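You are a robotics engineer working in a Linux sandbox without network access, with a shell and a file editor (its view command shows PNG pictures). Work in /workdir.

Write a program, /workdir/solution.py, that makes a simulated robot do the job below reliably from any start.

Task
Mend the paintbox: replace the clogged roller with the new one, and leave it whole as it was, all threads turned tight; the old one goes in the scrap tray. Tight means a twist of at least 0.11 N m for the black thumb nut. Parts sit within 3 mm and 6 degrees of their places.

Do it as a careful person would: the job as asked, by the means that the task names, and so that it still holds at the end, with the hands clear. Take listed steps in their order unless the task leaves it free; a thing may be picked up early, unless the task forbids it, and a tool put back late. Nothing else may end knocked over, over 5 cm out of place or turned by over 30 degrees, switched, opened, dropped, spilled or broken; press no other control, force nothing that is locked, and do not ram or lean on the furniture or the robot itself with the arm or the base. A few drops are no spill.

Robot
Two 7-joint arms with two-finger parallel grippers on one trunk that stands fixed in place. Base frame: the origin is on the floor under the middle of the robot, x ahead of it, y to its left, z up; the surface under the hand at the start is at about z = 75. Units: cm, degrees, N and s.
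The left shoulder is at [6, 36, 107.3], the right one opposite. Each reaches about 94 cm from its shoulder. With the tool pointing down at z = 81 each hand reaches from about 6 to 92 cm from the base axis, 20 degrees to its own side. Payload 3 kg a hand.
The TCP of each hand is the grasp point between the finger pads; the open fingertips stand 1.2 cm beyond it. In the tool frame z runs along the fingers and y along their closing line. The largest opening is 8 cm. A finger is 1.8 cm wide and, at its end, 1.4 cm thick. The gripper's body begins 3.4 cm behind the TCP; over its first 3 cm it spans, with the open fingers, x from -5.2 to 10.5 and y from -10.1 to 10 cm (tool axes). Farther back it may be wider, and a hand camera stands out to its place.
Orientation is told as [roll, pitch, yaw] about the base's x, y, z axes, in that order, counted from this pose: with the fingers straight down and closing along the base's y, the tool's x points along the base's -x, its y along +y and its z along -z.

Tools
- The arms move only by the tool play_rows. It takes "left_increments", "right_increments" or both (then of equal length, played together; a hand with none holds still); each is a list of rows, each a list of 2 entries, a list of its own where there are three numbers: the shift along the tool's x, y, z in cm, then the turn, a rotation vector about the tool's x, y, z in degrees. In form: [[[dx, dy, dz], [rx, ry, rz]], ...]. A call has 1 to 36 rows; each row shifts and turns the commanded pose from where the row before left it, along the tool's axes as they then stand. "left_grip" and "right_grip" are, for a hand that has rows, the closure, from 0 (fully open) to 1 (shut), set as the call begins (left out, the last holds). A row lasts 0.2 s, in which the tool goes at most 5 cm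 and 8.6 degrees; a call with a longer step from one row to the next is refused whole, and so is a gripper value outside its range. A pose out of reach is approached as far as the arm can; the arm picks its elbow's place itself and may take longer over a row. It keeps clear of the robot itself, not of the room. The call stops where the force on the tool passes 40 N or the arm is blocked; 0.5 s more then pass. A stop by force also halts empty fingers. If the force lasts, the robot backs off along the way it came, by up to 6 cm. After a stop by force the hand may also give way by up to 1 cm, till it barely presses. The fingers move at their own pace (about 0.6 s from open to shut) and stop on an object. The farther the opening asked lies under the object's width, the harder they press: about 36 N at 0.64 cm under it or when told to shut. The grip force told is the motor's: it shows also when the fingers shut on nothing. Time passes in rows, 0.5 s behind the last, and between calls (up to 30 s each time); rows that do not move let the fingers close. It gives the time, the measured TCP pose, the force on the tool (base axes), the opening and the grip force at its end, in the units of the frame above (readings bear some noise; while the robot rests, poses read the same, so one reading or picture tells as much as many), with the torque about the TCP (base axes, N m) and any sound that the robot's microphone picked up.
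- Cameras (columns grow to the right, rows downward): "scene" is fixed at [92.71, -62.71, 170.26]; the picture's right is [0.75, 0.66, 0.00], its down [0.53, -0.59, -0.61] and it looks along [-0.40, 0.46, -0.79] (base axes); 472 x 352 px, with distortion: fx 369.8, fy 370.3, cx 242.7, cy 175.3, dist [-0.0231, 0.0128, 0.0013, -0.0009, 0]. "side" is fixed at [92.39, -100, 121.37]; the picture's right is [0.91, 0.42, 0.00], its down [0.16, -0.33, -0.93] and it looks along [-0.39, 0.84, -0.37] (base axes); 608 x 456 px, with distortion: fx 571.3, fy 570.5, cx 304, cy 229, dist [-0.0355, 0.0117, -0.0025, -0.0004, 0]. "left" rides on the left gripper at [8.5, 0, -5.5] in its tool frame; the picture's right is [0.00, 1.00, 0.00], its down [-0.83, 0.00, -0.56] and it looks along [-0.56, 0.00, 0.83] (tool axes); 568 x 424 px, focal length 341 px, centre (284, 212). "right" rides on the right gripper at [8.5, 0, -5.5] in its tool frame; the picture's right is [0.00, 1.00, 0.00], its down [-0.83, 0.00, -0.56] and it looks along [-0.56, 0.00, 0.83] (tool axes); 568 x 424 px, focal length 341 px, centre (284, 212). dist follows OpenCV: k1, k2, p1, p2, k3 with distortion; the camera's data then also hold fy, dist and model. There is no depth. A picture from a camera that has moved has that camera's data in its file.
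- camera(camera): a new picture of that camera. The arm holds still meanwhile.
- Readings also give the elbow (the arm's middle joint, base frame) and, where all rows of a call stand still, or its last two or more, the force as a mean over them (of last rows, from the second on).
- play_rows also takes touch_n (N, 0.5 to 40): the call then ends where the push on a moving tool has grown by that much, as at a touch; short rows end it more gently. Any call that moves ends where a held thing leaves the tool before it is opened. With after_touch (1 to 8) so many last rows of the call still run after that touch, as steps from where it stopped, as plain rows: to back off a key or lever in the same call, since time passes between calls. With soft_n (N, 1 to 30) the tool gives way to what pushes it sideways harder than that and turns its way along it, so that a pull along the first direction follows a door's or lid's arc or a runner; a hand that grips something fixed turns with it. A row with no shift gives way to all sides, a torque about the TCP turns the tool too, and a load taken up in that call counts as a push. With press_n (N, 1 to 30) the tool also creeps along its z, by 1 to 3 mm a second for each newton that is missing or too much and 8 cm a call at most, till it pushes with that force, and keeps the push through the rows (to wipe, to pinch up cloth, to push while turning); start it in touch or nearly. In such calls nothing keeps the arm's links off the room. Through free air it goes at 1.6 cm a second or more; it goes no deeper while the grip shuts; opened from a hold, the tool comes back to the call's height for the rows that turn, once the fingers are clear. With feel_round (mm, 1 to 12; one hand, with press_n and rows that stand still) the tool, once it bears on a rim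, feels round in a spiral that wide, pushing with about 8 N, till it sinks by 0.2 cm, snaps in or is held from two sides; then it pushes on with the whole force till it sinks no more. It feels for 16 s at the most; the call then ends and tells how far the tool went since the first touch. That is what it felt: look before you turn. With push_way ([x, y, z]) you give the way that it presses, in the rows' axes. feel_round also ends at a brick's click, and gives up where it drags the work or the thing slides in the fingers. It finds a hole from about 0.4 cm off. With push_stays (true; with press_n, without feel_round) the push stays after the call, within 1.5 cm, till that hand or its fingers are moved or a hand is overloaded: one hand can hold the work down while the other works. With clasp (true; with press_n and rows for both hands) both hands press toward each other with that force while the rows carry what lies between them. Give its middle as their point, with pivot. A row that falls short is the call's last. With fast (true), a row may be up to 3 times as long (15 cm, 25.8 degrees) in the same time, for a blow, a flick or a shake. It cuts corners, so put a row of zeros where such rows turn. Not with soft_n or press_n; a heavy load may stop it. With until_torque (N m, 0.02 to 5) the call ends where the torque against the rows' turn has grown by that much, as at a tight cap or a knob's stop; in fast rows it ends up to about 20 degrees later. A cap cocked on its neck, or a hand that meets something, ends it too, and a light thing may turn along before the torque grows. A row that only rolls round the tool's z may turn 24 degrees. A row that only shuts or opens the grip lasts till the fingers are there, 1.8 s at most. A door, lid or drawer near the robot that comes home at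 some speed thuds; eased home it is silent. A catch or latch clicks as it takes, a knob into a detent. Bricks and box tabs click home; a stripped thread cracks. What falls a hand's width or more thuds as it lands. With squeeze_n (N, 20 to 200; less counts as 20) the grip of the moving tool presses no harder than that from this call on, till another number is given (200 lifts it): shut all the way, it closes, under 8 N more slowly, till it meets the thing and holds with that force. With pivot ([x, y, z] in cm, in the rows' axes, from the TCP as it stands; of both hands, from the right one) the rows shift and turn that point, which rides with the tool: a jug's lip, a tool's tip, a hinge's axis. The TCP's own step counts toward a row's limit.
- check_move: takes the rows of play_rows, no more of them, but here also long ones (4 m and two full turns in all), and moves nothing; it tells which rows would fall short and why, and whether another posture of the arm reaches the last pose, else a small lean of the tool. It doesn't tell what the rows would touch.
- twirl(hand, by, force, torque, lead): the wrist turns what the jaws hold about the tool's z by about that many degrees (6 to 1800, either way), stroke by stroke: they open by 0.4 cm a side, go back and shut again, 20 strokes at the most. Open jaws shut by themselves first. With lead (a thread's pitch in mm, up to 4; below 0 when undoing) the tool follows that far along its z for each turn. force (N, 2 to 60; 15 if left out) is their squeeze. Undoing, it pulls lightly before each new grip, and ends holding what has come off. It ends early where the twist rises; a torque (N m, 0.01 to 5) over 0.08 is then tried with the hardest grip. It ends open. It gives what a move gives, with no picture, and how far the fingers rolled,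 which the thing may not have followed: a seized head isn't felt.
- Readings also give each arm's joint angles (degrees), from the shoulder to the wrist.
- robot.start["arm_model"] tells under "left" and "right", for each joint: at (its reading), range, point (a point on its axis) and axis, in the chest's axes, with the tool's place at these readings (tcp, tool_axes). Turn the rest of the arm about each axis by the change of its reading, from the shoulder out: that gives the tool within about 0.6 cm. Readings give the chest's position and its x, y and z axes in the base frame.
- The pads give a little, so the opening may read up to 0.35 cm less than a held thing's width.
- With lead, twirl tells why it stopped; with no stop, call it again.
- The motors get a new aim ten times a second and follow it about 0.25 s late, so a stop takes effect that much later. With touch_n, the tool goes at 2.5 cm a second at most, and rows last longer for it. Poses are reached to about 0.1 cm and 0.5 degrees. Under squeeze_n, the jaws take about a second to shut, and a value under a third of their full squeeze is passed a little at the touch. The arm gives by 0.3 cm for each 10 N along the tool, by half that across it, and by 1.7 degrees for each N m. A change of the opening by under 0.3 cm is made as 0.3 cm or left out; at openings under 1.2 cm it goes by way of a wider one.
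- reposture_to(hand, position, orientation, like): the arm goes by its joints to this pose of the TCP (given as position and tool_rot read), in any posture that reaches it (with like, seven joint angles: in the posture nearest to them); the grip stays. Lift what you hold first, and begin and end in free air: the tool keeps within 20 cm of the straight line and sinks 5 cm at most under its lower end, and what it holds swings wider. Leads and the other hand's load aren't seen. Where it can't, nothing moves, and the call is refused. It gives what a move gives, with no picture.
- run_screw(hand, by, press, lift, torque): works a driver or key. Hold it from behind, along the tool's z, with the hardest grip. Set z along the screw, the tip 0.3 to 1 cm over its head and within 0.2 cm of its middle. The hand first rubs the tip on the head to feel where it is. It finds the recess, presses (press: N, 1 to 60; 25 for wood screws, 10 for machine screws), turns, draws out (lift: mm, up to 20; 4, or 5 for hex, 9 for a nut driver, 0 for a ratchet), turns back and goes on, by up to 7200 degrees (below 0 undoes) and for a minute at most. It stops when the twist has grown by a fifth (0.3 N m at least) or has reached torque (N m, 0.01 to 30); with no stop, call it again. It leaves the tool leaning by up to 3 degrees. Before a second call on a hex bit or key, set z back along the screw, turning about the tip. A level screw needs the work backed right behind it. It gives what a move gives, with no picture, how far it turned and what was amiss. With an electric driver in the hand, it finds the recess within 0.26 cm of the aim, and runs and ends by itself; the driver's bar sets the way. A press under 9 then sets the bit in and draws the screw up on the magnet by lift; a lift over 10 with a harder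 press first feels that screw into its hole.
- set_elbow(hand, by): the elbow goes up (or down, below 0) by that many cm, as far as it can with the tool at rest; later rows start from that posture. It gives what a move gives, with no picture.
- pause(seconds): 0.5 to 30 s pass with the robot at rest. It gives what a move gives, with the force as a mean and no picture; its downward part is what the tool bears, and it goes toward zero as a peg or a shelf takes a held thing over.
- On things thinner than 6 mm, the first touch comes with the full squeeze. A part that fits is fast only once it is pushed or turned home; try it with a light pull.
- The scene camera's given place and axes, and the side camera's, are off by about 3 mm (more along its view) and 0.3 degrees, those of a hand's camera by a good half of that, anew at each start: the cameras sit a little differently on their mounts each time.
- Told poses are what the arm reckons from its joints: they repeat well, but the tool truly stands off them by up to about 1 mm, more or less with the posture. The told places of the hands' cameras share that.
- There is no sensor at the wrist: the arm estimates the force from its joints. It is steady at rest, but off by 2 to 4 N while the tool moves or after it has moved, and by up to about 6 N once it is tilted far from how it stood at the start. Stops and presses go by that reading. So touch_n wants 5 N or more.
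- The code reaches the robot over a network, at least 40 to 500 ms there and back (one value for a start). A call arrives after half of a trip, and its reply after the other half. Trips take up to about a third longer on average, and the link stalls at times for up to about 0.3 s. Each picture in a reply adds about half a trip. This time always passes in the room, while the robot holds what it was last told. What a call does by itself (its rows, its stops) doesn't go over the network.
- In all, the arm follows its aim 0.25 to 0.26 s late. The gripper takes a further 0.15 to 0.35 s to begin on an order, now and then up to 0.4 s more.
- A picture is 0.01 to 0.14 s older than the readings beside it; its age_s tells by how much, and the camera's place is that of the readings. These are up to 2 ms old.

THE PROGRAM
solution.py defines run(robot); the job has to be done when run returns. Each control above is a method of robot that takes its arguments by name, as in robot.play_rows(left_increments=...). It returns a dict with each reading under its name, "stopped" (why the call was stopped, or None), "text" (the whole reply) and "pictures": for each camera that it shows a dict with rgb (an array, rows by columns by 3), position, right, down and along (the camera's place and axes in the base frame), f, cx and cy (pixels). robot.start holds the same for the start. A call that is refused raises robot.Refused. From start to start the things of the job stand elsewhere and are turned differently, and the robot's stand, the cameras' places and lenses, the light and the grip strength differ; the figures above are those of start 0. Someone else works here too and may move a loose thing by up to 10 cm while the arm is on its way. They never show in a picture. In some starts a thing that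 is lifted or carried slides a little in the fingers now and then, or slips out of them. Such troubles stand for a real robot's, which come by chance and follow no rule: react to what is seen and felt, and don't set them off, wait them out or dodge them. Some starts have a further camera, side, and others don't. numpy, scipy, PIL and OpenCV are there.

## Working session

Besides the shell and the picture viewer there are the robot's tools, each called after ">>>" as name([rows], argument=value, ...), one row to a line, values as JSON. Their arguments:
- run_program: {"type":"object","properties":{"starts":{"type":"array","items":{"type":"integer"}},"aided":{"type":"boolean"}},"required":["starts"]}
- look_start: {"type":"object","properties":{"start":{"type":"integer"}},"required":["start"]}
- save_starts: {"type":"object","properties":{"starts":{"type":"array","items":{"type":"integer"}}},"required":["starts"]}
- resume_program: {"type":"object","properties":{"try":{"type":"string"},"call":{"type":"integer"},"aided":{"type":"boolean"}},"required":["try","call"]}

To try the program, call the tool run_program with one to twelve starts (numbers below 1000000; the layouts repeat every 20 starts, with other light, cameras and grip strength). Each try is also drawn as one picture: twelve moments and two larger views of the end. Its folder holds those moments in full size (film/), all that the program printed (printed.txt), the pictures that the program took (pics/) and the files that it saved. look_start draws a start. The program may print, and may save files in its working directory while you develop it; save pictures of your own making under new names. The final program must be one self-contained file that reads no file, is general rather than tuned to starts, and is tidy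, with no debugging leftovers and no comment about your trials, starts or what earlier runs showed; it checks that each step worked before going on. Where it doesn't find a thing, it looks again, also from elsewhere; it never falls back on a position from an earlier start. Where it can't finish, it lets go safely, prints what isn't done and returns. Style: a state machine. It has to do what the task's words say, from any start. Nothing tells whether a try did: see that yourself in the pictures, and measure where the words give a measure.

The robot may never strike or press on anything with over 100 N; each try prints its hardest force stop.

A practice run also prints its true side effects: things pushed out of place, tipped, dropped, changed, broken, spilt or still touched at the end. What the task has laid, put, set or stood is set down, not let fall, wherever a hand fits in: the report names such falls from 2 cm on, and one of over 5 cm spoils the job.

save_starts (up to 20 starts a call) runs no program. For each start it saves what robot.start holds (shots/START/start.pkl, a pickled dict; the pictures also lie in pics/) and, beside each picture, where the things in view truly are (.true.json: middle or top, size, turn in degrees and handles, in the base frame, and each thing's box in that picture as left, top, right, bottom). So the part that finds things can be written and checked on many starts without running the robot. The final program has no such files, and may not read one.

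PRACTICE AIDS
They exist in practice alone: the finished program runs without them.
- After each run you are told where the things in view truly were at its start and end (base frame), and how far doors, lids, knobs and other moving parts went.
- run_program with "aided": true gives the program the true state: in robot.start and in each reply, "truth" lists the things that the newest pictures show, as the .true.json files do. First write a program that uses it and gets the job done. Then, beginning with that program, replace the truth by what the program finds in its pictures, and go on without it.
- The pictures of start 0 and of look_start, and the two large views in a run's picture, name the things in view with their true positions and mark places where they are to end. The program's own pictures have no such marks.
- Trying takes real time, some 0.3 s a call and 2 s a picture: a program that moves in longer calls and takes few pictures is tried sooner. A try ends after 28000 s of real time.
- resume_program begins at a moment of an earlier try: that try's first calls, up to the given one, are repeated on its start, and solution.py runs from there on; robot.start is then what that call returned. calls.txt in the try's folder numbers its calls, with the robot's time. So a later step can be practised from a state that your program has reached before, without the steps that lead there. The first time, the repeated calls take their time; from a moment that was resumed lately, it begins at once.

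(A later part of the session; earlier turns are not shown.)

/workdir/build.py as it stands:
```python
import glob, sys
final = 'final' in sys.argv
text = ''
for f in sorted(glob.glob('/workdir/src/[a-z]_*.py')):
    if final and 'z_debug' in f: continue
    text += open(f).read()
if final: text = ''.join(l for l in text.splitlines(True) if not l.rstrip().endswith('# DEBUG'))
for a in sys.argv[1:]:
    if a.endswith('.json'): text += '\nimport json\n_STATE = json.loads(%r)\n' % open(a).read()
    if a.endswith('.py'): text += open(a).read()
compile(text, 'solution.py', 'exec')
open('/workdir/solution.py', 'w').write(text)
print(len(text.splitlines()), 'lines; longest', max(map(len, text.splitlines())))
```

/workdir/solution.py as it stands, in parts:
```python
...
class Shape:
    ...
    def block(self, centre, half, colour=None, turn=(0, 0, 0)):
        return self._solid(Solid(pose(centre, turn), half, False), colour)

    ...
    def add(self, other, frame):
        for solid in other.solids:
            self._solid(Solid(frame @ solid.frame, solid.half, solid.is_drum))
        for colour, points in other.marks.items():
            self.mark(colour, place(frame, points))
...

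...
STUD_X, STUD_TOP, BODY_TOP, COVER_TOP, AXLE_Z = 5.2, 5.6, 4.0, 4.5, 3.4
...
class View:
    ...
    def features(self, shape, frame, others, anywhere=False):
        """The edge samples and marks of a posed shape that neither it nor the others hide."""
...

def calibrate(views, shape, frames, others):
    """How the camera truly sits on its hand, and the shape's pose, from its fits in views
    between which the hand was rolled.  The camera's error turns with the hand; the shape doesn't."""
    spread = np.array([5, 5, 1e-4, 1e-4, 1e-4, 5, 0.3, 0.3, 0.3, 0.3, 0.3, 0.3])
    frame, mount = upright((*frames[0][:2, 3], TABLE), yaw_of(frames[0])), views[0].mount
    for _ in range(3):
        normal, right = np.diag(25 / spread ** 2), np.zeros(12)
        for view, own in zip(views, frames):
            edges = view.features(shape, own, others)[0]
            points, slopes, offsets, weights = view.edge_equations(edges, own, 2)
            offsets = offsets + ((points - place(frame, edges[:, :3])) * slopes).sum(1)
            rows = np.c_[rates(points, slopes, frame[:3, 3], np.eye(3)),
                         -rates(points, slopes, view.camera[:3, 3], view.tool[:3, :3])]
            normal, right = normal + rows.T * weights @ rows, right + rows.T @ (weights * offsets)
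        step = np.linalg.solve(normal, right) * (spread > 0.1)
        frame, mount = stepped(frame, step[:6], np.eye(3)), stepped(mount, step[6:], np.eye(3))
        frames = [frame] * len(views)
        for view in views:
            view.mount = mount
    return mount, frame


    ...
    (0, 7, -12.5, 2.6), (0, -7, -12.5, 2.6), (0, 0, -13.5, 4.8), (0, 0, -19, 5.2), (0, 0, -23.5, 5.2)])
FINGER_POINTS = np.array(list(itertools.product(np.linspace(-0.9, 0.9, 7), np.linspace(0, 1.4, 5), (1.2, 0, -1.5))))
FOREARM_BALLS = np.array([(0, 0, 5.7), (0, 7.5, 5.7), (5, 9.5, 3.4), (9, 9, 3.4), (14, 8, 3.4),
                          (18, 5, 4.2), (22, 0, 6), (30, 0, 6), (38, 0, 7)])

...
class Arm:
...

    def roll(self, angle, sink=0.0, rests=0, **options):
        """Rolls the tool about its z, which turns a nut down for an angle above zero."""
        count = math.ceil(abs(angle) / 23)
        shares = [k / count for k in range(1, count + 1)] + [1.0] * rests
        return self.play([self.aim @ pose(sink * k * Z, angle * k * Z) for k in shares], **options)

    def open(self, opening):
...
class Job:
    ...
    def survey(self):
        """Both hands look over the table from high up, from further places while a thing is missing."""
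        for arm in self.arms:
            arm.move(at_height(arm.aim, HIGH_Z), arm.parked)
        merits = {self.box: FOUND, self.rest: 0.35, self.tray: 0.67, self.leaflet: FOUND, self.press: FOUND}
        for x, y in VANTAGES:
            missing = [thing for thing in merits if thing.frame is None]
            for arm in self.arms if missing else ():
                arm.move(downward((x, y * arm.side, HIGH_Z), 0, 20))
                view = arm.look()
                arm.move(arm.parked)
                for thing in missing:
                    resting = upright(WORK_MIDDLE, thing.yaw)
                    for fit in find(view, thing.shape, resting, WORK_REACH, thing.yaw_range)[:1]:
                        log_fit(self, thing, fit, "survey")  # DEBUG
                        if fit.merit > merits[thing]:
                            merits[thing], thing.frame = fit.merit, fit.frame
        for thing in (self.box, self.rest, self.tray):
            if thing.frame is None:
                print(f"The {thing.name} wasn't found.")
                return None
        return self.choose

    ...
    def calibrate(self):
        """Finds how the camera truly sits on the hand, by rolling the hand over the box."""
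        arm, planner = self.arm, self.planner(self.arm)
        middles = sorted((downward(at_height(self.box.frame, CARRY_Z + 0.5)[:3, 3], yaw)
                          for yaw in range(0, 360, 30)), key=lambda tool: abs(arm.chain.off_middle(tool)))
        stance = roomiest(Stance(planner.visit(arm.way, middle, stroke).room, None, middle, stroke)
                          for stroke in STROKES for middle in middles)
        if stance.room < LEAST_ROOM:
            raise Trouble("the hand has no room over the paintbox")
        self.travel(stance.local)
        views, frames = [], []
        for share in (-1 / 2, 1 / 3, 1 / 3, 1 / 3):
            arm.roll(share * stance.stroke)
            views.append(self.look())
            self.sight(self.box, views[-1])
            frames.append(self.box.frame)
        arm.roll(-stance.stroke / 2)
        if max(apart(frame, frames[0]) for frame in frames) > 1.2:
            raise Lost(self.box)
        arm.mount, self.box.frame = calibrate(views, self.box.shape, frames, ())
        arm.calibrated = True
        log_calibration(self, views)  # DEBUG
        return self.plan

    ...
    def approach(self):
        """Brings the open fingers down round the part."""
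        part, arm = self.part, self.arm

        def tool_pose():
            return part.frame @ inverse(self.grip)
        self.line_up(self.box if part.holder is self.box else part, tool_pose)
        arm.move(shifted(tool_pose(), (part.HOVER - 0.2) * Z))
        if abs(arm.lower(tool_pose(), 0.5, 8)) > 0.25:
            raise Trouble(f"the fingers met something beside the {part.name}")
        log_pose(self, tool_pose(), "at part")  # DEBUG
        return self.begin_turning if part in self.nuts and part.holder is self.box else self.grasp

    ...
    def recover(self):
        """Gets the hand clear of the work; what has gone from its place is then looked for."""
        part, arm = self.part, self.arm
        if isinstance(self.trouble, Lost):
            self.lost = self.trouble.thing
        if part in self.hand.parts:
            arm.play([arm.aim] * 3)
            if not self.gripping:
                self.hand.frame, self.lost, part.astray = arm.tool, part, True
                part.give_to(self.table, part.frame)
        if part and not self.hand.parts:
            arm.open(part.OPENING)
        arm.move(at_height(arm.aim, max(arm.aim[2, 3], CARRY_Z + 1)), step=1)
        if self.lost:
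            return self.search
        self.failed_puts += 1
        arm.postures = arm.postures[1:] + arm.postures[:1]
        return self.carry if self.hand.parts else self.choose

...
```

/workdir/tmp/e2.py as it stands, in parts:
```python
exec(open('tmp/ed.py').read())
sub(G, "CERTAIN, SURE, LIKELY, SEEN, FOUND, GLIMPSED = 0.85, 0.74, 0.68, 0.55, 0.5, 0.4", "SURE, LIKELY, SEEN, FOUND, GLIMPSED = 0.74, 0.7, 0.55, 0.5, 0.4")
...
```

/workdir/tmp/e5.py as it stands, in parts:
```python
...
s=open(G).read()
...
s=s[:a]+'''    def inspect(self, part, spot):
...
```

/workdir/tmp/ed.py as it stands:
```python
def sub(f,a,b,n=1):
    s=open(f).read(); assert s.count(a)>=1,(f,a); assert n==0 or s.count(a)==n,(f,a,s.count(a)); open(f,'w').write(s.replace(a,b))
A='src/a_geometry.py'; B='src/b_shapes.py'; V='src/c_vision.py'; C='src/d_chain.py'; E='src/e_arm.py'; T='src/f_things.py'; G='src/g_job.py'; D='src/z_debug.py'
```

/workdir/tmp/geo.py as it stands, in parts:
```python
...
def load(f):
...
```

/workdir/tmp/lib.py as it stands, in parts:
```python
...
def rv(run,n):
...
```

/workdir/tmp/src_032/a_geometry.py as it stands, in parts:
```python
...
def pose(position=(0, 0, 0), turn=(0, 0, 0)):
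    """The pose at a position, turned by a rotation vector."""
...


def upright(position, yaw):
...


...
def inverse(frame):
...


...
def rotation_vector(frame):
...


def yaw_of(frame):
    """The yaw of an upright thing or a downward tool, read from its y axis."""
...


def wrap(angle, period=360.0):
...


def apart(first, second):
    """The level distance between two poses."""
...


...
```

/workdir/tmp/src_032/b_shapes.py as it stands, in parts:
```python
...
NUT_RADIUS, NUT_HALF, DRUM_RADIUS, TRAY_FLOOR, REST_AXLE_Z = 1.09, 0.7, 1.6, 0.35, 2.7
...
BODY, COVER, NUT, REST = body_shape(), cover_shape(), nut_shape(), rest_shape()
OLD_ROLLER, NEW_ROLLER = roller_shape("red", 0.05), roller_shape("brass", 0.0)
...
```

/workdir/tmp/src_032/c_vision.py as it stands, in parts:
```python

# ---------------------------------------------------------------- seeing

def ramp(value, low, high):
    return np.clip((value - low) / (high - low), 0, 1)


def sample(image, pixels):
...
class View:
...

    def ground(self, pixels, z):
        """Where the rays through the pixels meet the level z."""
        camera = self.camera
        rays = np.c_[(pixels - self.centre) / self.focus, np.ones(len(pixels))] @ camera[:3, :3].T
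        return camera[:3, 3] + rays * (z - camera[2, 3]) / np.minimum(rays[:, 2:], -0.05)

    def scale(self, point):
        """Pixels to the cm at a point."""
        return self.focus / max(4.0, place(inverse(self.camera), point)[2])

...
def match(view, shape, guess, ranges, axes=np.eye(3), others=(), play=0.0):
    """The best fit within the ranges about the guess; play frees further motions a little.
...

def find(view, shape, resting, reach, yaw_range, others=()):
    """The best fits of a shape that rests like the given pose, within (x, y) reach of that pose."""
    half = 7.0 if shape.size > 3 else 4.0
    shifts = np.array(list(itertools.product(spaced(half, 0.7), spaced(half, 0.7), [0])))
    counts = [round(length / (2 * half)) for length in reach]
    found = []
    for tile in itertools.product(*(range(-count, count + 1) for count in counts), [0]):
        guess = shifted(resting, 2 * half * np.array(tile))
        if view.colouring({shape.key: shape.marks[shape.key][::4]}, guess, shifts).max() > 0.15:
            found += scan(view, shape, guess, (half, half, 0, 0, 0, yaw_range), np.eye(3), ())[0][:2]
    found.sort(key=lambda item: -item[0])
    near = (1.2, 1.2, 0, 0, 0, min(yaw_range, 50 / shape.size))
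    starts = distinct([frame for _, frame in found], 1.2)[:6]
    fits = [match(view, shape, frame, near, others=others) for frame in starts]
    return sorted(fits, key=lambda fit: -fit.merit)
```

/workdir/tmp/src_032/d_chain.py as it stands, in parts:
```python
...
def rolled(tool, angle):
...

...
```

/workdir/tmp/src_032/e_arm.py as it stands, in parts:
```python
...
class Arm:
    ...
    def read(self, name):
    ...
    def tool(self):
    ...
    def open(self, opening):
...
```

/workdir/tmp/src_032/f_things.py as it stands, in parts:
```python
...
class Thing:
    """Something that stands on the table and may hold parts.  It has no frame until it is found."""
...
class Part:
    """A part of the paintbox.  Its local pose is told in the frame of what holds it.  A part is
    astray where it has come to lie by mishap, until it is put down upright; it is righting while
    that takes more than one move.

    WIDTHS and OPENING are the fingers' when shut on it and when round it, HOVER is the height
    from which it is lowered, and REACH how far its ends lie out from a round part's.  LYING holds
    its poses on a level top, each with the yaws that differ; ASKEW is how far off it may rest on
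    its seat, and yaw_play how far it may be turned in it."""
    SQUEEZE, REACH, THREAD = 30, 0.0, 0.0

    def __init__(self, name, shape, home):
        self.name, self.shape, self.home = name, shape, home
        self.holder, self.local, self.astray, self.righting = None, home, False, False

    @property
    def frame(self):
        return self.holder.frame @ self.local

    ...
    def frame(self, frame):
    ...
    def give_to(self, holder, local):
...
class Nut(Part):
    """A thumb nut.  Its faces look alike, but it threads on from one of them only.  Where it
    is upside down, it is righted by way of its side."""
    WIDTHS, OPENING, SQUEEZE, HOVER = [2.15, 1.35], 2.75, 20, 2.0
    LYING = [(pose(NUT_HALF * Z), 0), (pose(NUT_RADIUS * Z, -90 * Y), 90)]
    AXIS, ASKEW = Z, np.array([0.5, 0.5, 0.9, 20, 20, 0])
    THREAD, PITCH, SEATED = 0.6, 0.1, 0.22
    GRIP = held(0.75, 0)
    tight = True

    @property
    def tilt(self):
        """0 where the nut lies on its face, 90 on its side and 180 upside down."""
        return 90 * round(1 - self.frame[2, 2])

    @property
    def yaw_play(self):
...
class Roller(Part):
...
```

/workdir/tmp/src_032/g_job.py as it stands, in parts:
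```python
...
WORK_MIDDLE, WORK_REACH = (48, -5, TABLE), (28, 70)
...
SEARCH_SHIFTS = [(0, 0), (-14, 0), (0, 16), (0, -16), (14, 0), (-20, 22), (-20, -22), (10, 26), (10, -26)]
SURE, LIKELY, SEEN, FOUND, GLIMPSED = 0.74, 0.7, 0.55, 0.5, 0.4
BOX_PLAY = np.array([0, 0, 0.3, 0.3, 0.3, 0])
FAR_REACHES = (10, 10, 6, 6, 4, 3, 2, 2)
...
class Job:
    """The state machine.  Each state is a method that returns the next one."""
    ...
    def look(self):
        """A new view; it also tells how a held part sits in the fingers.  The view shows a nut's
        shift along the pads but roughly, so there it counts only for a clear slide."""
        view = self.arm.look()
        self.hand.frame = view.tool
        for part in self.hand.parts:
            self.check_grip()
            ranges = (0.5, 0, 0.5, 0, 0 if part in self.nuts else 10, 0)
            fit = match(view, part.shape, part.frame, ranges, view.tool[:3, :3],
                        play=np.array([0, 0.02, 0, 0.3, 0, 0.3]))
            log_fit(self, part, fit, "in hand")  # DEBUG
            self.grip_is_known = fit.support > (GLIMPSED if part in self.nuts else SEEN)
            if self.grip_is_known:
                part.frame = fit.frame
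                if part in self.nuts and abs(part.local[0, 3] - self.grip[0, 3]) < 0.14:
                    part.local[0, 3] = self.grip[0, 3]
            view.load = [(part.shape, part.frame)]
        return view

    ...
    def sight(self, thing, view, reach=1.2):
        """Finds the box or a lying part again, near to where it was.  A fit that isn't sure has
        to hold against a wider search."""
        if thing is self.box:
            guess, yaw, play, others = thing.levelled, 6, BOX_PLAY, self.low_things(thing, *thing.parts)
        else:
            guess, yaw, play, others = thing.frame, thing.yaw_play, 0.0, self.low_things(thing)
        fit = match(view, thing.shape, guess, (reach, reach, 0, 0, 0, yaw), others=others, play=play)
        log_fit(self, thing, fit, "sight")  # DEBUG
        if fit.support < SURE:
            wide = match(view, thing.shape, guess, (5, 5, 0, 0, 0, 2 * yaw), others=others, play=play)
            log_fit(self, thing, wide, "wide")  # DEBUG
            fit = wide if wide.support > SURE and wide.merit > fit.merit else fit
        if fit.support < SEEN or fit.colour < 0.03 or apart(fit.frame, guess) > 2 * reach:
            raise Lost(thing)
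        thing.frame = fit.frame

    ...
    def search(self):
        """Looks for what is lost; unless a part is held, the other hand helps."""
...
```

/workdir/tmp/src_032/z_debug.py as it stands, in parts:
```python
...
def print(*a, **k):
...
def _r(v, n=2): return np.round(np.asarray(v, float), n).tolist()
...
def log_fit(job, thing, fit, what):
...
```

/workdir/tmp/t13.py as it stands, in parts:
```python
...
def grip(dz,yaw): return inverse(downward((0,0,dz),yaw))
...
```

```bash
cd /workdir; cat > tmp/e3.py <<'EOF'
exec(open('tmp/ed.py').read())
sub(G, "SURE, LIKELY, SEEN, FOUND, GLIMPSED = 0.74, 0.7, 0.55, 0.5, 0.4\n", "")
sub(V, '''# ---------------------------------------------------------------- seeing

''', '''# ---------------------------------------------------------------- seeing

SURE, LIKELY, SEEN, FOUND, GLIMPSED = 0.74, 0.7, 0.55, 0.5, 0.4  # grades of a fit's support or merit


''')
sub(V, '''def find(view, shape, resting''', '''def rematch(view, shape, guess, near, far, **options):
    """The best fit within the near ranges; unless it is sure, it has to hold against the far ones."""
    fit = match(view, shape, guess, near, **options)
    if fit.support > SURE:
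        return fit
    wide = match(view, shape, guess, far, **options)
    return wide if wide.support > SURE and wide.merit > fit.merit else fit


def find(view, shape, resting''')
sub(G, '''            ranges = (0.5, 0, 0.5, 0, 0 if part in self.nuts else 10, 0)
            fit = match(view, part.shape, part.frame, ranges, view.tool[:3, :3],
                        play=np.array([0, 0.02, 0, 0.3, 0, 0.3]))
''', '''            near = np.array([0.5, 0, 0.5, 0, 0 if part in self.nuts else 10, 0])
            fit = rematch(view, part.shape, part.frame, near, 2.5 * near, axes=view.tool[:3, :3],
                          play=np.array([0, 0.02, 0, 0.3, 0, 0.3]))
''')
sub(G, '''        """Finds the box or a lying part again, near to where it was.  A fit that isn't sure has
        to hold against a wider search."""
''', '''        """Finds the box or a lying part again, near to where it was."""
''')
sub(G, '''        fit = match(view, thing.shape, guess, (reach, reach, 0, 0, 0, yaw), others=others, play=play)
        log_fit(self, thing, fit, "sight")  # DEBUG
        if fit.support < SURE:
            wide = match(view, thing.shape, guess, (5, 5, 0, 0, 0, 2 * yaw), others=others, play=play)
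            log_fit(self, thing, wide, "wide")  # DEBUG
            fit = wide if wide.support > SURE and wide.merit > fit.merit else fit
''', '''        fit = rematch(view, thing.shape, guess, (reach, reach, 0, 0, 0, yaw), (5, 5, 0, 0, 0, 2 * yaw),
                      others=others, play=play)
        log_fit(self, thing, fit, "sight")  # DEBUG
''')
EOF
python3 tmp/e3.py; cat > tmp/h4.py <<'EOF'
exec(open('tmp/lib.py').read())
import re
SH={'cover':COVER,'new roller':NEW_ROLLER,'clogged roller':OLD_ROLLER,'first nut':NUT,'second nut':NUT}
tot=low=0
for d in sorted(glob.glob('runs/03[12]_start*')):
    run=d.split('/')[1]; L=open(d+'/log.txt').read().split('\n')
    lifts=sorted(glob.glob(d+'/state_*_lift.json')); k=-1
    for l in L:
        if re.match(r'\d+ LIFT ',l): k+=1; grip=np.array(json.load(open(lifts[k]))['grip']); cur=grip.copy()
        m=re.match(r'\s+v(\d+) in hand (.*?) \[.* s(0\.\d+|1\.00) ',l)
        if m:
            tot+=1; name=m.group(2)
            if float(m.group(3))>0.74: continue
            low+=1; v=rv(run,int(m.group(1))); near=np.array([0.5,0,0.5,0,0 if 'nut' in name else 10,0]); o=dict(axes=v.tool[:3,:3],play=np.array([0,0.02,0,0.3,0,0.3]))
            a=match(v,SH[name],v.tool@grip,near,**o); t=time.process_time(); b=rematch(v,SH[name],v.tool@grip,near,2.5*near,**o); t=time.process_time()-t
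            if apart(a.frame,b.frame)>0.1 or abs(a.frame[2,3]-b.frame[2,3])>0.1 or b.support<0.6:
                print(run,m.group(1),name,'near',_r((inverse(v.tool)@a.frame)[:3,3]),round(a.support,2),'wide',_r((inverse(v.tool)@b.frame)[:3,3]),_r(rotation_vector(inverse(v.tool)@b.frame@inverse(grip))[1],0),round(b.support,2),'%.1fs'%t)
print(tot,low)
EOF
python3 tmp/h4.py; bash tmp/sum.sh 032 | grep -e "^==" -e settled -e twists -e felt -e '!!' | cut -c1-150
```

```text
031_start119 118 second nut near [-0.03, -0.01, 0.73] 0.73 wide [-0.62, -0.0, 1.08] -0.0 0.85 0.0s
032_start122 70 cover near [0.32, 0.0, 2.39] 0.39 wide [0.03, 0.01, 2.93] 0.0 0.94 0.3s
032_start122 71 cover near [-0.04, 0.01, 2.61] 0.48 wide [0.04, 0.01, 2.92] 0.0 0.92 0.3s
032_start122 72 cover near [0.29, 0.0, 2.63] 0.56 wide [0.03, 0.01, 2.93] 0.0 0.95 0.3s
032_start125 100 second nut near [-0.0, -0.0, 0.69] 0.6 wide [-0.0, -0.0, 0.69] 0.0 0.6 0.0s
474 94
== runs/032_start120
    settled first nut in table [28.36, 11.69, 75.7] axis [-0.01, -0.03, 1.0] astray True
twists: 0.07(-0.038) 0.14(-0.032) 0.07(-0.033) 0.16(-0.034) | 0.05(-0.078) 0.15(-0.082) 0.15(-0.089) | 
== runs/032_start121
twists: 0.17(-0.001) 0.18(0.013) | 0.11(0.029) 0.15(0.009) | 
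== runs/032_start122
twists: 0.18(-0.029) 0.22(-0.005) | 0.02(-0.030) 0.17(-0.019) 0.14(-0.021) | 
== runs/032_start123
    !! 197.0 stopped in row 17 (left hand): the force on the tool passed its limit at 40 N (the readings are from after the stop); the commanded pose 
twists: 0.19(0.024) 0.07(0.028) | 0.17(0.027) 0.11(0.037) | 
== runs/032_start124
    settled second nut in table [53.65, -2.52, 75.68] axis [0.01, -0.04, 1.0] astray True
twists: 0.06(0.060) 0.30(0.059) | 0.19(-0.019) 0.06(-0.009) | 
== runs/032_start125
twists: 0.02(0.008) 0.23(0.014) | 0.17(-0.001) 0.27(0.017) | 
== runs/032_start126
    settled new roller in roller rest [64.09, 1.06, 77.65] axis [0.9, -0.43, -0.0] astray False
twists: 0.18(-0.066) 0.16(-0.059) | 0.22(0.020) 0.20(-0.004) | 
== runs/032_start127
    settled second nut in table [54.82, 5.9, 75.68] axis [0.01, -0.04, 1.0] astray True
twists: 0.08(-0.054) 0.17(-0.054) | 0.19(-0.044) 0.13(-0.059) | 
== runs/032_start128
    !! 470.1 stopped in row 8 (right hand): the held thing left the tool; the commanded pose is now the measured one
    settled clogged roller in paintbox [63.9, -11.49, 78.43] axis [-0.95, -0.3, -0.0] astray False
twists: 0.22(-0.070) 0.15(-0.068) | 0.18(0.000) 0.29(0.001) | 
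== runs/032_start129
    !! 218.3 stopped in row 6 (left hand): the held thing left the tool; the commanded pose is now the measured one
    settled second nut in table [37.42, 5.33, 75.71] axis [0.0, -0.05, 1.0] astray True
    !! 497.1 stopped in row 6 (left hand): the held thing left the tool; the commanded pose is now the measured one
    settled cover in paintbox [52.93, 13.12, 79.0] axis [0.07, 1.0, -0.0] astray False
twists: 0.10(-0.012) 0.32(-0.011) | 0.36(-0.015) 0.15(-0.014) | 
== runs/032_start130
    settled new roller in roller rest [51.24, -18.58, 77.71] axis [-0.99, -0.14, 0.0] astray False
twists: 0.14(-0.012) 0.13(-0.014) | 0.10(-0.005) 0.17(-0.009) | 
== runs/032_start131
twists: 0.18(0.026) 0.16(0.031) | 0.13(0.030) 0.21(0.033) | 
```

```bash
cd /workdir; cat > tmp/e4.py <<'EOF'
exec(open('tmp/ed.py').read())
sub(G, '''            near = np.array([0.5, 0, 0.5, 0, 0 if part in self.nuts else 10, 0])
            fit = rematch(view, part.shape, part.frame, near, 2.5 * near, axes=view.tool[:3, :3],
''', '''            fit = rematch(view, part.shape, part.frame, *part.SLIDES, axes=view.tool[:3, :3],
''')
sub(T, '''    its seat, and yaw_play how far it may be turned in it."""
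    SQUEEZE, REACH, THREAD = 30, 0.0, 0.0
''', '''    its seat, yaw_play how far it may be turned in it, and SLIDES how far it may slide in the
    fingers, as a rule and at most."""
    SQUEEZE, REACH, THREAD = 30, 0.0, 0.0
    SLIDES = (0.5, 0, 0.5, 0, 10, 0), (1.2, 0, 1.2, 0, 25, 0)
''')
sub(T, '''    THREAD, PITCH, SEATED = 0.6, 0.1, 0.22
''', '''    THREAD, PITCH, SEATED = 0.6, 0.1, 0.22
    SLIDES = (0.5, 0, 0.5, 0, 0, 0), (0, 0, 1.2, 0, 0, 0)
''')
EOF
python3 tmp/e4.py; cat > tmp/s1.py <<'EOF'
exec(open('tmp/lib.py').read())
import re
TR={}
for s in range(20):
    for f in glob.glob(f'shots/{s}/pics/*.true.json'):
        d=json.load(open(f)); d=d if isinstance(d,list) else d.get('things',d)
        for t in d:
            if t['name']=='new roller': TR[s]=t
shape=Job.__new__(Job); rest=Thing('r',REST,90,90); p=Roller('n',NEW_ROLLER,pose()); p.give_to(rest,pose(REST_AXLE_Z*Z)); sh=rest.shape
for d in sorted(glob.glob('runs/03[12]_start*'))+sorted(glob.glob('runs/026_start*')):
    run=d.split('/')[1]; t=TR[int(run.split('start')[1])%20]; line=run; bad=False
    for n in (1,2):
        v=rv(run,n); fits=find(v,sh,upright(WORK_MIDDLE,90),WORK_REACH,90)[:1]
        for f in fits:
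            g=match(v,sh,rolled(f.frame,90),(1.2,1.2,0,0,0,15))
            e=lambda f: abs(wrap(2*(yaw_of(f.frame)-t['yaw'])))/2
            off=np.linalg.norm(f.frame[:2,3]-t['centre'][:2])
            line+='  | off%.0f e%2.0f s%.2f m%.2f / e%2.0f s%.2f m%.2f'%(off,e(f),f.support,f.merit,e(g),g.support,g.merit)
            bad|=(off<3 and (e(f)>20 or g.merit>f.merit-0.08))
    if bad: print(line)
EOF
python3 tmp/s1.py
```

```text
031_start106  | off0 e89 s0.58 m0.55 / e 1 s0.83 m0.74  | off0 e 1 s0.72 m0.52 / e89 s0.58 m0.40
031_start116  | off1 e89 s0.60 m0.49 / e 2 s0.84 m0.68  | off0 e 0 s0.73 m0.63 / e90 s0.47 m0.38
031_start119  | off0 e87 s0.65 m0.54 / e 0 s0.79 m0.70  | off0 e 0 s0.69 m0.53 / e89 s0.50 m0.33
032_start126  | off0 e89 s0.56 m0.53 / e 1 s0.80 m0.71  | off0 e 0 s0.69 m0.48 / e89 s0.58 m0.41
032_start130  | off0 e 0 s0.77 m0.43 / e90 s0.49 m0.35  | off0 e88 s0.53 m0.45 / e 0 s0.74 m0.65
026_start110  | off1 e 0 s0.74 m0.49 / e89 s0.53 m0.39  | off1 e85 s0.58 m0.43 / e 1 s0.72 m0.64
```

```bash
cd /workdir; cat > tmp/e5.py <<'EOF'
exec(open('tmp/ed.py').read())
sub(G, '''                    for fit in find(view, thing.shape, resting, WORK_REACH, thing.yaw_range)[:1]:
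''', '''                    fits = find(view, thing.shape, resting, WORK_REACH, thing.yaw_range)[:1]
                    if fits and thing is self.rest:  # its square foot also fits a quarter turn off
                        fits.append(match(view, thing.shape, rolled(fits[0].frame, 90), (1, 1, 0, 0, 0, 15)))
                    for fit in fits:
''')
EOF
python3 tmp/e5.py; python3 build.py final; cat src/a_geometry.py; sed -n 126,230p src/b_shapes.py; sed -n 92,175p src/d_chain.py; python3 -m pyflakes solution.py 2>&1 | head; awk 'length>112{print FILENAME":"FNR": "length}' solution.py; grep -n -i -e debug -e "log_" -e "truth" solution.py
```

```text
1771 lines; longest 116
"""Mends the paintbox: swaps its clogged roller for the new one and closes it up tight.

Things are found in the hand cameras' pictures by fitting edge models of them.  A state
machine takes the box apart and puts it together again, and looks before and after each step.
Units are cm, degrees and N; a pose is a 4 x 4 matrix in the base frame.
"""
import collections
import itertools
import math

import cv2
import numpy as np

TABLE = 75.0
X, Y, Z = np.eye(3)


# ---------------------------------------------------------------- poses

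def pose(position=(0, 0, 0), turn=(0, 0, 0)):
    """The pose at a position, turned by a rotation vector."""
    result = np.eye(4)
    result[:3, :3] = cv2.Rodrigues(np.radians(np.asarray(turn, float)))[0]
    result[:3, 3] = position
    return result


def upright(position, yaw):
    return pose(position, (0, 0, yaw))


def downward(position, yaw, pitch=0.0):
    """A tool pose with the fingers down; the hand's camera looks on in the yaw's direction."""
    return upright(position, yaw) @ pose(turn=(0, 180 + pitch, 0))


def inverse(frame):
    return np.linalg.inv(frame)


def place(frame, points):
    return np.asarray(points, float) @ frame[:3, :3].T + frame[:3, 3]


def shifted(frame, shift):
    return pose(shift) @ frame


def at_height(frame, z):
    return shifted(frame, (0, 0, z - frame[2, 3]))


def rotation_vector(frame):
    return np.degrees(cv2.Rodrigues(np.ascontiguousarray(frame[:3, :3]))[0].ravel())


def yaw_of(frame):
    """The yaw of an upright thing or a downward tool, read from its y axis."""
    return math.degrees(math.atan2(-frame[0, 1], frame[1, 1]))


def wrap(angle, period=360.0):
    return (angle + period / 2) % period - period / 2


def apart(first, second):
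    """The level distance between two poses."""
    return float(np.linalg.norm(first[:2, 3] - second[:2, 3]))


def distinct(frames, gap):
    """The poses, less those that lie within the gap of an earlier one."""
    kept = []
    for frame in frames:
        if all(apart(frame, other) > gap for other in kept):
            kept.append(frame)
    return kept


def unit(vectors):
    return vectors / (np.linalg.norm(vectors, axis=-1, keepdims=True) + 1e-9)


def stepped(frame, step, axes):
    """The pose after a shift and a turn about its own origin, both told in the given axes."""
    moved = pose(turn=axes @ step[3:]) @ frame
    moved[:3, 3] = frame[:3, 3] + axes @ step[:3]
    return moved

    def distance(self, points):
        return np.min([solid.distance(points) for solid in self.solids], axis=0)


STUD_X, STUD_TOP, BODY_TOP, COVER_TOP, AXLE_Z = 5.2, 5.6, 4.0, 4.5, 3.4
NUT_RADIUS, NUT_HALF, DRUM_RADIUS, TRAY_FLOOR, REST_AXLE_Z = 1.09, 0.7, 1.6, 0.35, 2.7


def body_shape():
    """The open paintbox; its origin is on the table and x runs through the studs."""
    shape = Shape("navy").block((0, 0, 0.4), (7.7, 4.1, 0.39), "navy")
    shape.rectangle(0.45, 7.8, 4.2, 0.5, 0.3)
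    shape.rectangle(BODY_TOP, 6.48, 2.79).rectangle(BODY_TOP, 3.8, 1.99)
    shape.rectangle(0.8, 6.46, 2.78, weight=0.3)
    for side in (-1, 1):
        shape.block((side * 5.13, 0, 2.4), (1.33, 2.78, 1.6), "navy")
        shape.block((0, side * 2.39, 2.4), (3.9, 0.39, 1.6), "navy")
        shape.drum((side * STUD_X, 0, 4.78), 0.28, 0.78, rims=(1,))
        for across in (-2.78, 2.78):
            shape.line((side * 6.45, across, 0.9), (side * 6.45, across, 3.9), 0.5)
    return shape


def cover_shape():
    """The cover with its window and two fences; its origin is the middle of its underside."""
    shape = Shape("grey").rectangle(0.5, 6.5, 2.8, 0.5).rectangle(0.0, 6.5, 2.8, 0.5, 0.5)
    shape.rectangle(0.5, 1.82, 1.18)
    for side in (-1, 1):
        shape.block((side * 4.16, 0, 0.25), (2.34, 2.8, 0.25), "grey")
        shape.block((0, side * 1.99, 0.25), (1.9, 0.81, 0.25))
        shape.block((0, side * 1.485, 1.25), (2.35, 0.15, 0.81))
        shape.ring(pose((side * STUD_X, 0, 0.5)), 0.355)
        for across in (1.335, 1.635):
            shape.line((-2.25, side * across, 2.06), (2.25, side * across, 2.06), 0.3)
    return shape


def nut_shape():
    shape = Shape("black").drum((0, 0, 0), NUT_RADIUS, 0.65, "black")
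    return shape.ring(pose(0.65 * Z), 0.415, 0.5).ring(pose(-0.65 * Z), 0.415, 0.5)


def roller_shape(colour, coat):
    """A roller, with its axle along y."""
    lying = (90, 0, 0)
    shape = Shape(colour).drum((0, 0, 0), DRUM_RADIUS + coat, 1.0 + coat / 2, colour, lying)
    return shape.drum((0, 0, 0), 0.5, 1.83, None, lying).drum((0, 0, 0), 0.3, 2.7, None, lying)


def rest_shape():
    shape = Shape().block((0, 0, 0.3), (3.5, 3.5, 0.3), "wood").rectangle(0.58, 3.5, 3.5, 0.3)
    for side, half in itertools.product((-1, 1), repeat=2):
        shape.block((half * 0.85, side * 2.4, 1.7), (0.55, 0.35, 1.1))
        shape.line((half * 1.4, side * 2.05, 2.8), (half * 1.4, side * 2.75, 2.8))
        for across in (2.05, 2.75):
            shape.line((half * 0.5, side * across, 2.8), (half * 1.4, side * across, 2.8))
    return shape


def tray_shape():
    shape = Shape("mat").block((0, 0, 0.2), (6.3, 6.3, 0.2), "grey")
    shape.rectangle(2.7, 6.5, 6.5, 1.2).rectangle(2.7, 6.2, 6.2, 1.2, 0.5)
    for quarter in range(4):
        side = upright((0, 0, 0), 90 * quarter)
        shape.block(place(side, (6.35, 0, 1.4)), (0.15, 6.5, 1.4), turn=(0, 0, 90 * quarter))
        shape.mark("mat", place(side, [(7.6, along, 2.7) for along in range(-6, 7)]))
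    return shape


def leaflet_shape():
    """The leaflet on its stand; its origin is under its lower edge, and it leans to +x."""
    sheet = Shape().block((0.15, 0, 15.1), (0.15, 21, 15.1))
    for height, weight in ((0, 1), (13.9, 0.5), (27, 0.5), (30.2, 1)):
        sheet.line((0, -21, height), (0, 21, height), weight, 1.0)
    for side, (across, weight) in itertools.product((-1, 1), ((21, 1), (6.65, 0.5))):
        sheet.line((0, side * across, 0), (0, side * across, 27), weight, 0.7)
    sheet.mark("navy", list(itertools.product([0], np.arange(10.5, 18), (19, 20))))
    sheet.mark("navy", [(0, 8.2, 12.5), (0, 8.2, 13), (0, -2.5, 4.5), (0, -3, 5), (0, -8, 6)])
    sheet.mark("grey", list(itertools.product([0], range(-18, 20, 3), (1.3, 14.8, 29.8))))
    shape = Shape("navy").add(sheet, pose(0.3 * Z, (0, 30, 0)))
    return shape.block((13.5, 0, 8), (4, 13.5, 8))


def press_shape():
    """The rivet press and the hot stamp beside it, with their levers; the origin is on the table
    under the press's ram."""
    foot = Shape().block((0, 0, 0.7), (9.4, 4.4, 0.7)).rectangle(1.3, 9.4, 4.4, 0.4)
    foot.line((3.6, -3.8, 1.4), (3.6, 3.8, 1.4))
    foot.mark("green", list(itertools.product(np.arange(-8.5, 3.0), (-3.7, -2.2, 2.2, 3.7), [1.4])))
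    shape = Shape("green").add(foot, pose((-6.3, 0, 0)))
    shape.block((-12, 0, 6.5), (3.5, 1.5, 5.3), "green").block((-6, 0, 15), (8, 1.5, 3.2), "green")
    shape.block((2.5, 3.4, 26.5), (1.3, 1.3, 13), turn=(0, 28, 0))
    return shape.block((-1.8, 23.5, 11.3), (14.3, 7.5, 11.3)).block((2.9, 27.6, 30), (2, 2, 13), turn=(0, 28, 0))


BODY, COVER, NUT, REST = body_shape(), cover_shape(), nut_shape(), rest_shape()
OLD_ROLLER, NEW_ROLLER = roller_shape("red", 0.05), roller_shape("brass", 0.0)
TRAY, LEAFLET, PRESS = tray_shape(), leaflet_shape(), press_shape()


CARRY_Z, OVER_ALL_Z, HIGH_Z = 84.5, 107.0, 120.0
GOOD_ROOM, LEAST_ROOM = 2.5, 0.7

Way = collections.namedtuple("Way", "room joints tool corners")
NO_WAY = Way(-99.0, None, None, [])


def roomiest(options):
    """The first option with room enough, else the roomiest; the demand sinks as the search goes on."""
    best = NO_WAY
    for count, option in enumerate(options):
        best = option if option.room > best.room else best
        if best.room >= max(GOOD_ROOM - 0.04 * count, 2 * LEAST_ROOM):
            break
    return best


def rolled(tool, angle):
    return tool @ pose(turn=angle * Z)


class Planner:
    """Rehearses an arm's moves among the tall and the low things, as (shape, pose) pairs."""

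    def __init__(self, chain, tall, low):
        self.chain = chain
        self.obstacles = [(shape, inverse(frame), weight)
                          for group, weight in ((tall, 1), (low, 3)) for shape, frame in group]

    def room(self, joints):
        """The least gap round the arm.  Low things may come closer; an arm that is stretched or
        near a joint's limit has none."""
        centres, radii = self.chain.balls(joints)
        lowest = (centres[:, 2] - radii).min()
        gaps = [weight * (shape.distance(place(into, centres)) - radii).min()
                for shape, into, weight in self.obstacles if weight == 1 or lowest < CARRY_Z - 1]
        to_limit = np.abs(self.chain.limits - joints[:, None]).min()
        return min(gaps + [(joints[3] - 33) / 6, to_limit / 7, 3 * (lowest - TABLE - 0.7)])

    def follow(self, way, corners):
        """The way, carried on in straight lines through the corners."""
        room, joints, tool, _ = way
        if room <= 0:
            return NO_WAY
        for corner in corners:
            for tool in self.chain.between(tool, corner, 5, 25):
                joints = self.chain.solve(tool, joints)
                room = -99.0 if joints is None else min(room, self.room(joints))
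                if room <= 0:
                    return NO_WAY
        return Way(room, joints, tool, way.corners + corners)

    def route(self, way, goal):
        """The way, carried on to the goal over the low things and round the tall ones.  Between
        low places, a high way counts for little room, as a part would fall far from it."""
        if way.room <= 0 or apart(way.tool, goal) < 0.5 and min(way.tool[2, 3], goal[2, 3]) > CARRY_Z - 0.3:
            return self.follow(way, [goal])
        start, end = (at_height(tool, max(tool[2, 3], CARRY_Z)) for tool in (way.tool, goal))
        climbs = abs(start[2, 3] - end[2, 3]) > 10
        levels = ((CARRY_Z + 7, 99.0), (OVER_ALL_Z, 99.0)) if climbs else ((CARRY_Z, 99.0), (OVER_ALL_Z, 1.5))

        def corners(level, detour):
            leave, arrive = shifted(start, detour), shifted(end, detour)
            across = [at_height(tool, max(tool[2, 3], level)) for tool in (leave, arrive)]
            return [start, leave, *across, arrive, end, goal]

        ways = (self.follow(Way(room, way.joints, way.tool, []), corners(level, detour))
                for level, room in levels for detour in ((0, 0, 0), (0, 8, 0), (-6, -5, 0)))
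        best = roomiest(ways)
        return Way(min(way.room, best.room), best.joints, best.tool, way.corners + best.corners)

    def visit(self, way, tool, stroke):
        """The way, carried on to a place of work, through the hand's stroke there and up again."""
        sweep = [rolled(tool, side * stroke / 2) for side in (1, -1)]
        if abs(self.chain.off_middle(tool)) + stroke / 2 > 170:
            return NO_WAY
        joints = self.chain.solve(tool, way.joints)
        if joints is not None and self.room(joints) < -1:
            return NO_WAY
        return self.follow(self.route(way, tool), sweep + [at_height(tool, max(tool[2, 3], CARRY_Z))])
python3.13: No module named pyflakes
solution.py:307: 113
solution.py:598: 116
```

```bash
cd /workdir; cat > tmp/e6.py <<'EOF'
exec(open('tmp/ed.py').read())
sub(B, '''    return shape.block((-1.8, 23.5, 11.3), (14.3, 7.5, 11.3)).block((2.9, 27.6, 30), (2, 2, 13), turn=(0, 28, 0))
''', '''    shape.block((-1.8, 23.5, 11.3), (14.3, 7.5, 11.3))
    return shape.block((2.9, 27.6, 30), (2, 2, 13), turn=(0, 28, 0))
''')
sub(B, "STUD_X, STUD_TOP, BODY_TOP, COVER_TOP, AXLE_Z = 5.2, 5.6, 4.0, 4.5, 3.4", "STUD_X, BODY_TOP, COVER_TOP, AXLE_Z = 5.2, 4.0, 4.5, 3.4")
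sub(C, '''FINGER_POINTS = np.array(list(itertools.product(np.linspace(-0.9, 0.9, 7), np.linspace(0, 1.4, 5), (1.2, 0, -1.5))))
''', '''FINGER_POINTS = np.array(list(itertools.product(
    np.linspace(-0.9, 0.9, 7), np.linspace(0, 1.4, 5), (1.2, 0, -1.5))))
''')
sub(A, '''def wrap(angle, period=360.0):
    return (angle + period / 2) % period - period / 2
''', '''def wrap(angle):
    return (angle + 180) % 360 - 180
''')
sub(E, '''    def roll(self, angle, sink=0.0, rests=0, **options):''', '''    def roll(self, angle, sink=0.0):''')
sub(E, '''        shares = [k / count for k in range(1, count + 1)] + [1.0] * rests
        return self.play([self.aim @ pose(sink * k * Z, angle * k * Z) for k in shares], **options)
''', '''        shares = [k / count for k in range(1, count + 1)]
        self.play([self.aim @ pose(sink * share * Z, angle * share * Z) for share in shares])
''')
sub(V, "def calibrate(views, shape, frames, others):", "def calibrate(views, shape, frames):")
sub(V, "edges = view.features(shape, own, others)[0]", "edges = view.features(shape, own, ())[0]")
sub(G, "calibrate(views, self.box.shape, frames, ())", "calibrate(views, self.box.shape, frames)")
sub(G, '''        part, arm = self.part, self.arm
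        if isinstance(self.trouble, Lost):
''', '''        part, arm = self.part, self.arm
        if part is None:
            return self.survey
        if isinstance(self.trouble, Lost):
''')
sub(G, "        if part and not self.hand.parts:\n", "        if not self.hand.parts:\n")
EOF
python3 tmp/e6.py; python3 build.py final; grep -n "wrap(\|\.roll(" solution.py | cut -c1-130; python3 - <<'EOF'
import ast,re,collections
src=open('solution.py').read(); tree=ast.parse(src)
words=collections.Counter(re.findall(r'[A-Za-z_]\w*',src))
names=set()
for n in ast.walk(tree):
    if isinstance(n,(ast.FunctionDef,ast.ClassDef)): names.add(n.name)
    if isinstance(n,ast.Name) and isinstance(n.ctx,ast.Store): names.add(n.id)
    if isinstance(n,ast.Attribute) and isinstance(n.ctx,ast.Store): names.add(n.attr)
print('once:',[n for n in names if words[n]==1])
for f in ast.walk(tree):
    if isinstance(f,ast.FunctionDef):
        used={n.id for n in ast.walk(f) if isinstance(n,ast.Name) and isinstance(n.ctx,ast.Load)}
        st={n.id for n in ast.walk(f) if isinstance(n,ast.Name) and isinstance(n.ctx,ast.Store)}|{a.arg for a in f.args.args}
        if st-used-{'_','self'}: print(f.name,st-used-{'_','self'})
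EOF
```

```text
1775 lines; longest 112
62:def wrap(angle):
652:        twin = np.r_[wrap(joints[0] + 180), -joints[1], wrap(joints[2] + 180), joints[3:]]
665:        return wrap(yaw_of(tool) - self.middle_yaw(tool))
877:            self.roll(2.5)
1390:            arm.roll(share * stance.stroke)
1394:        arm.roll(-stance.stroke / 2)
1420:            arm.roll(-45)
1425:            arm.roll(90)
1453:        arm.roll(self.stance.stroke / 2 * (-1 if down else 1))
1480:        arm.roll(angle, sink)
1497:        arm.roll(angle)
1515:        arm.roll(-angle)
1526:        arm.roll(wrap(yaw_of(arm.aim) - yaw_of(start)))
once: ['ground']
lying {'grip', 'released'}
```

```bash
cd /workdir; python3 - <<'EOF'
import re
s=open('src/c_vision.py').read()
a=s.index('    def ground(self'); b=s.index('    def scale(self')
open('src/c_vision.py','w').write(s[:a]+s[b:])
EOF
python3 build.py final; python3 -c "
import importlib.util as u; s=u.spec_from_file_location('s','solution.py'); m=u.module_from_spec(s); s.loader.exec_module(m); print('imports ok')"; rm -rf tmp/src_033 __pycache__; cp -r src tmp/src_033; cp solution.py tmp/final_033.py; md5sum solution.py
```

```text
1769 lines; longest 112
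imports ok
4a84ba5baef44fb075f8230c8cd67a8e  solution.py
```

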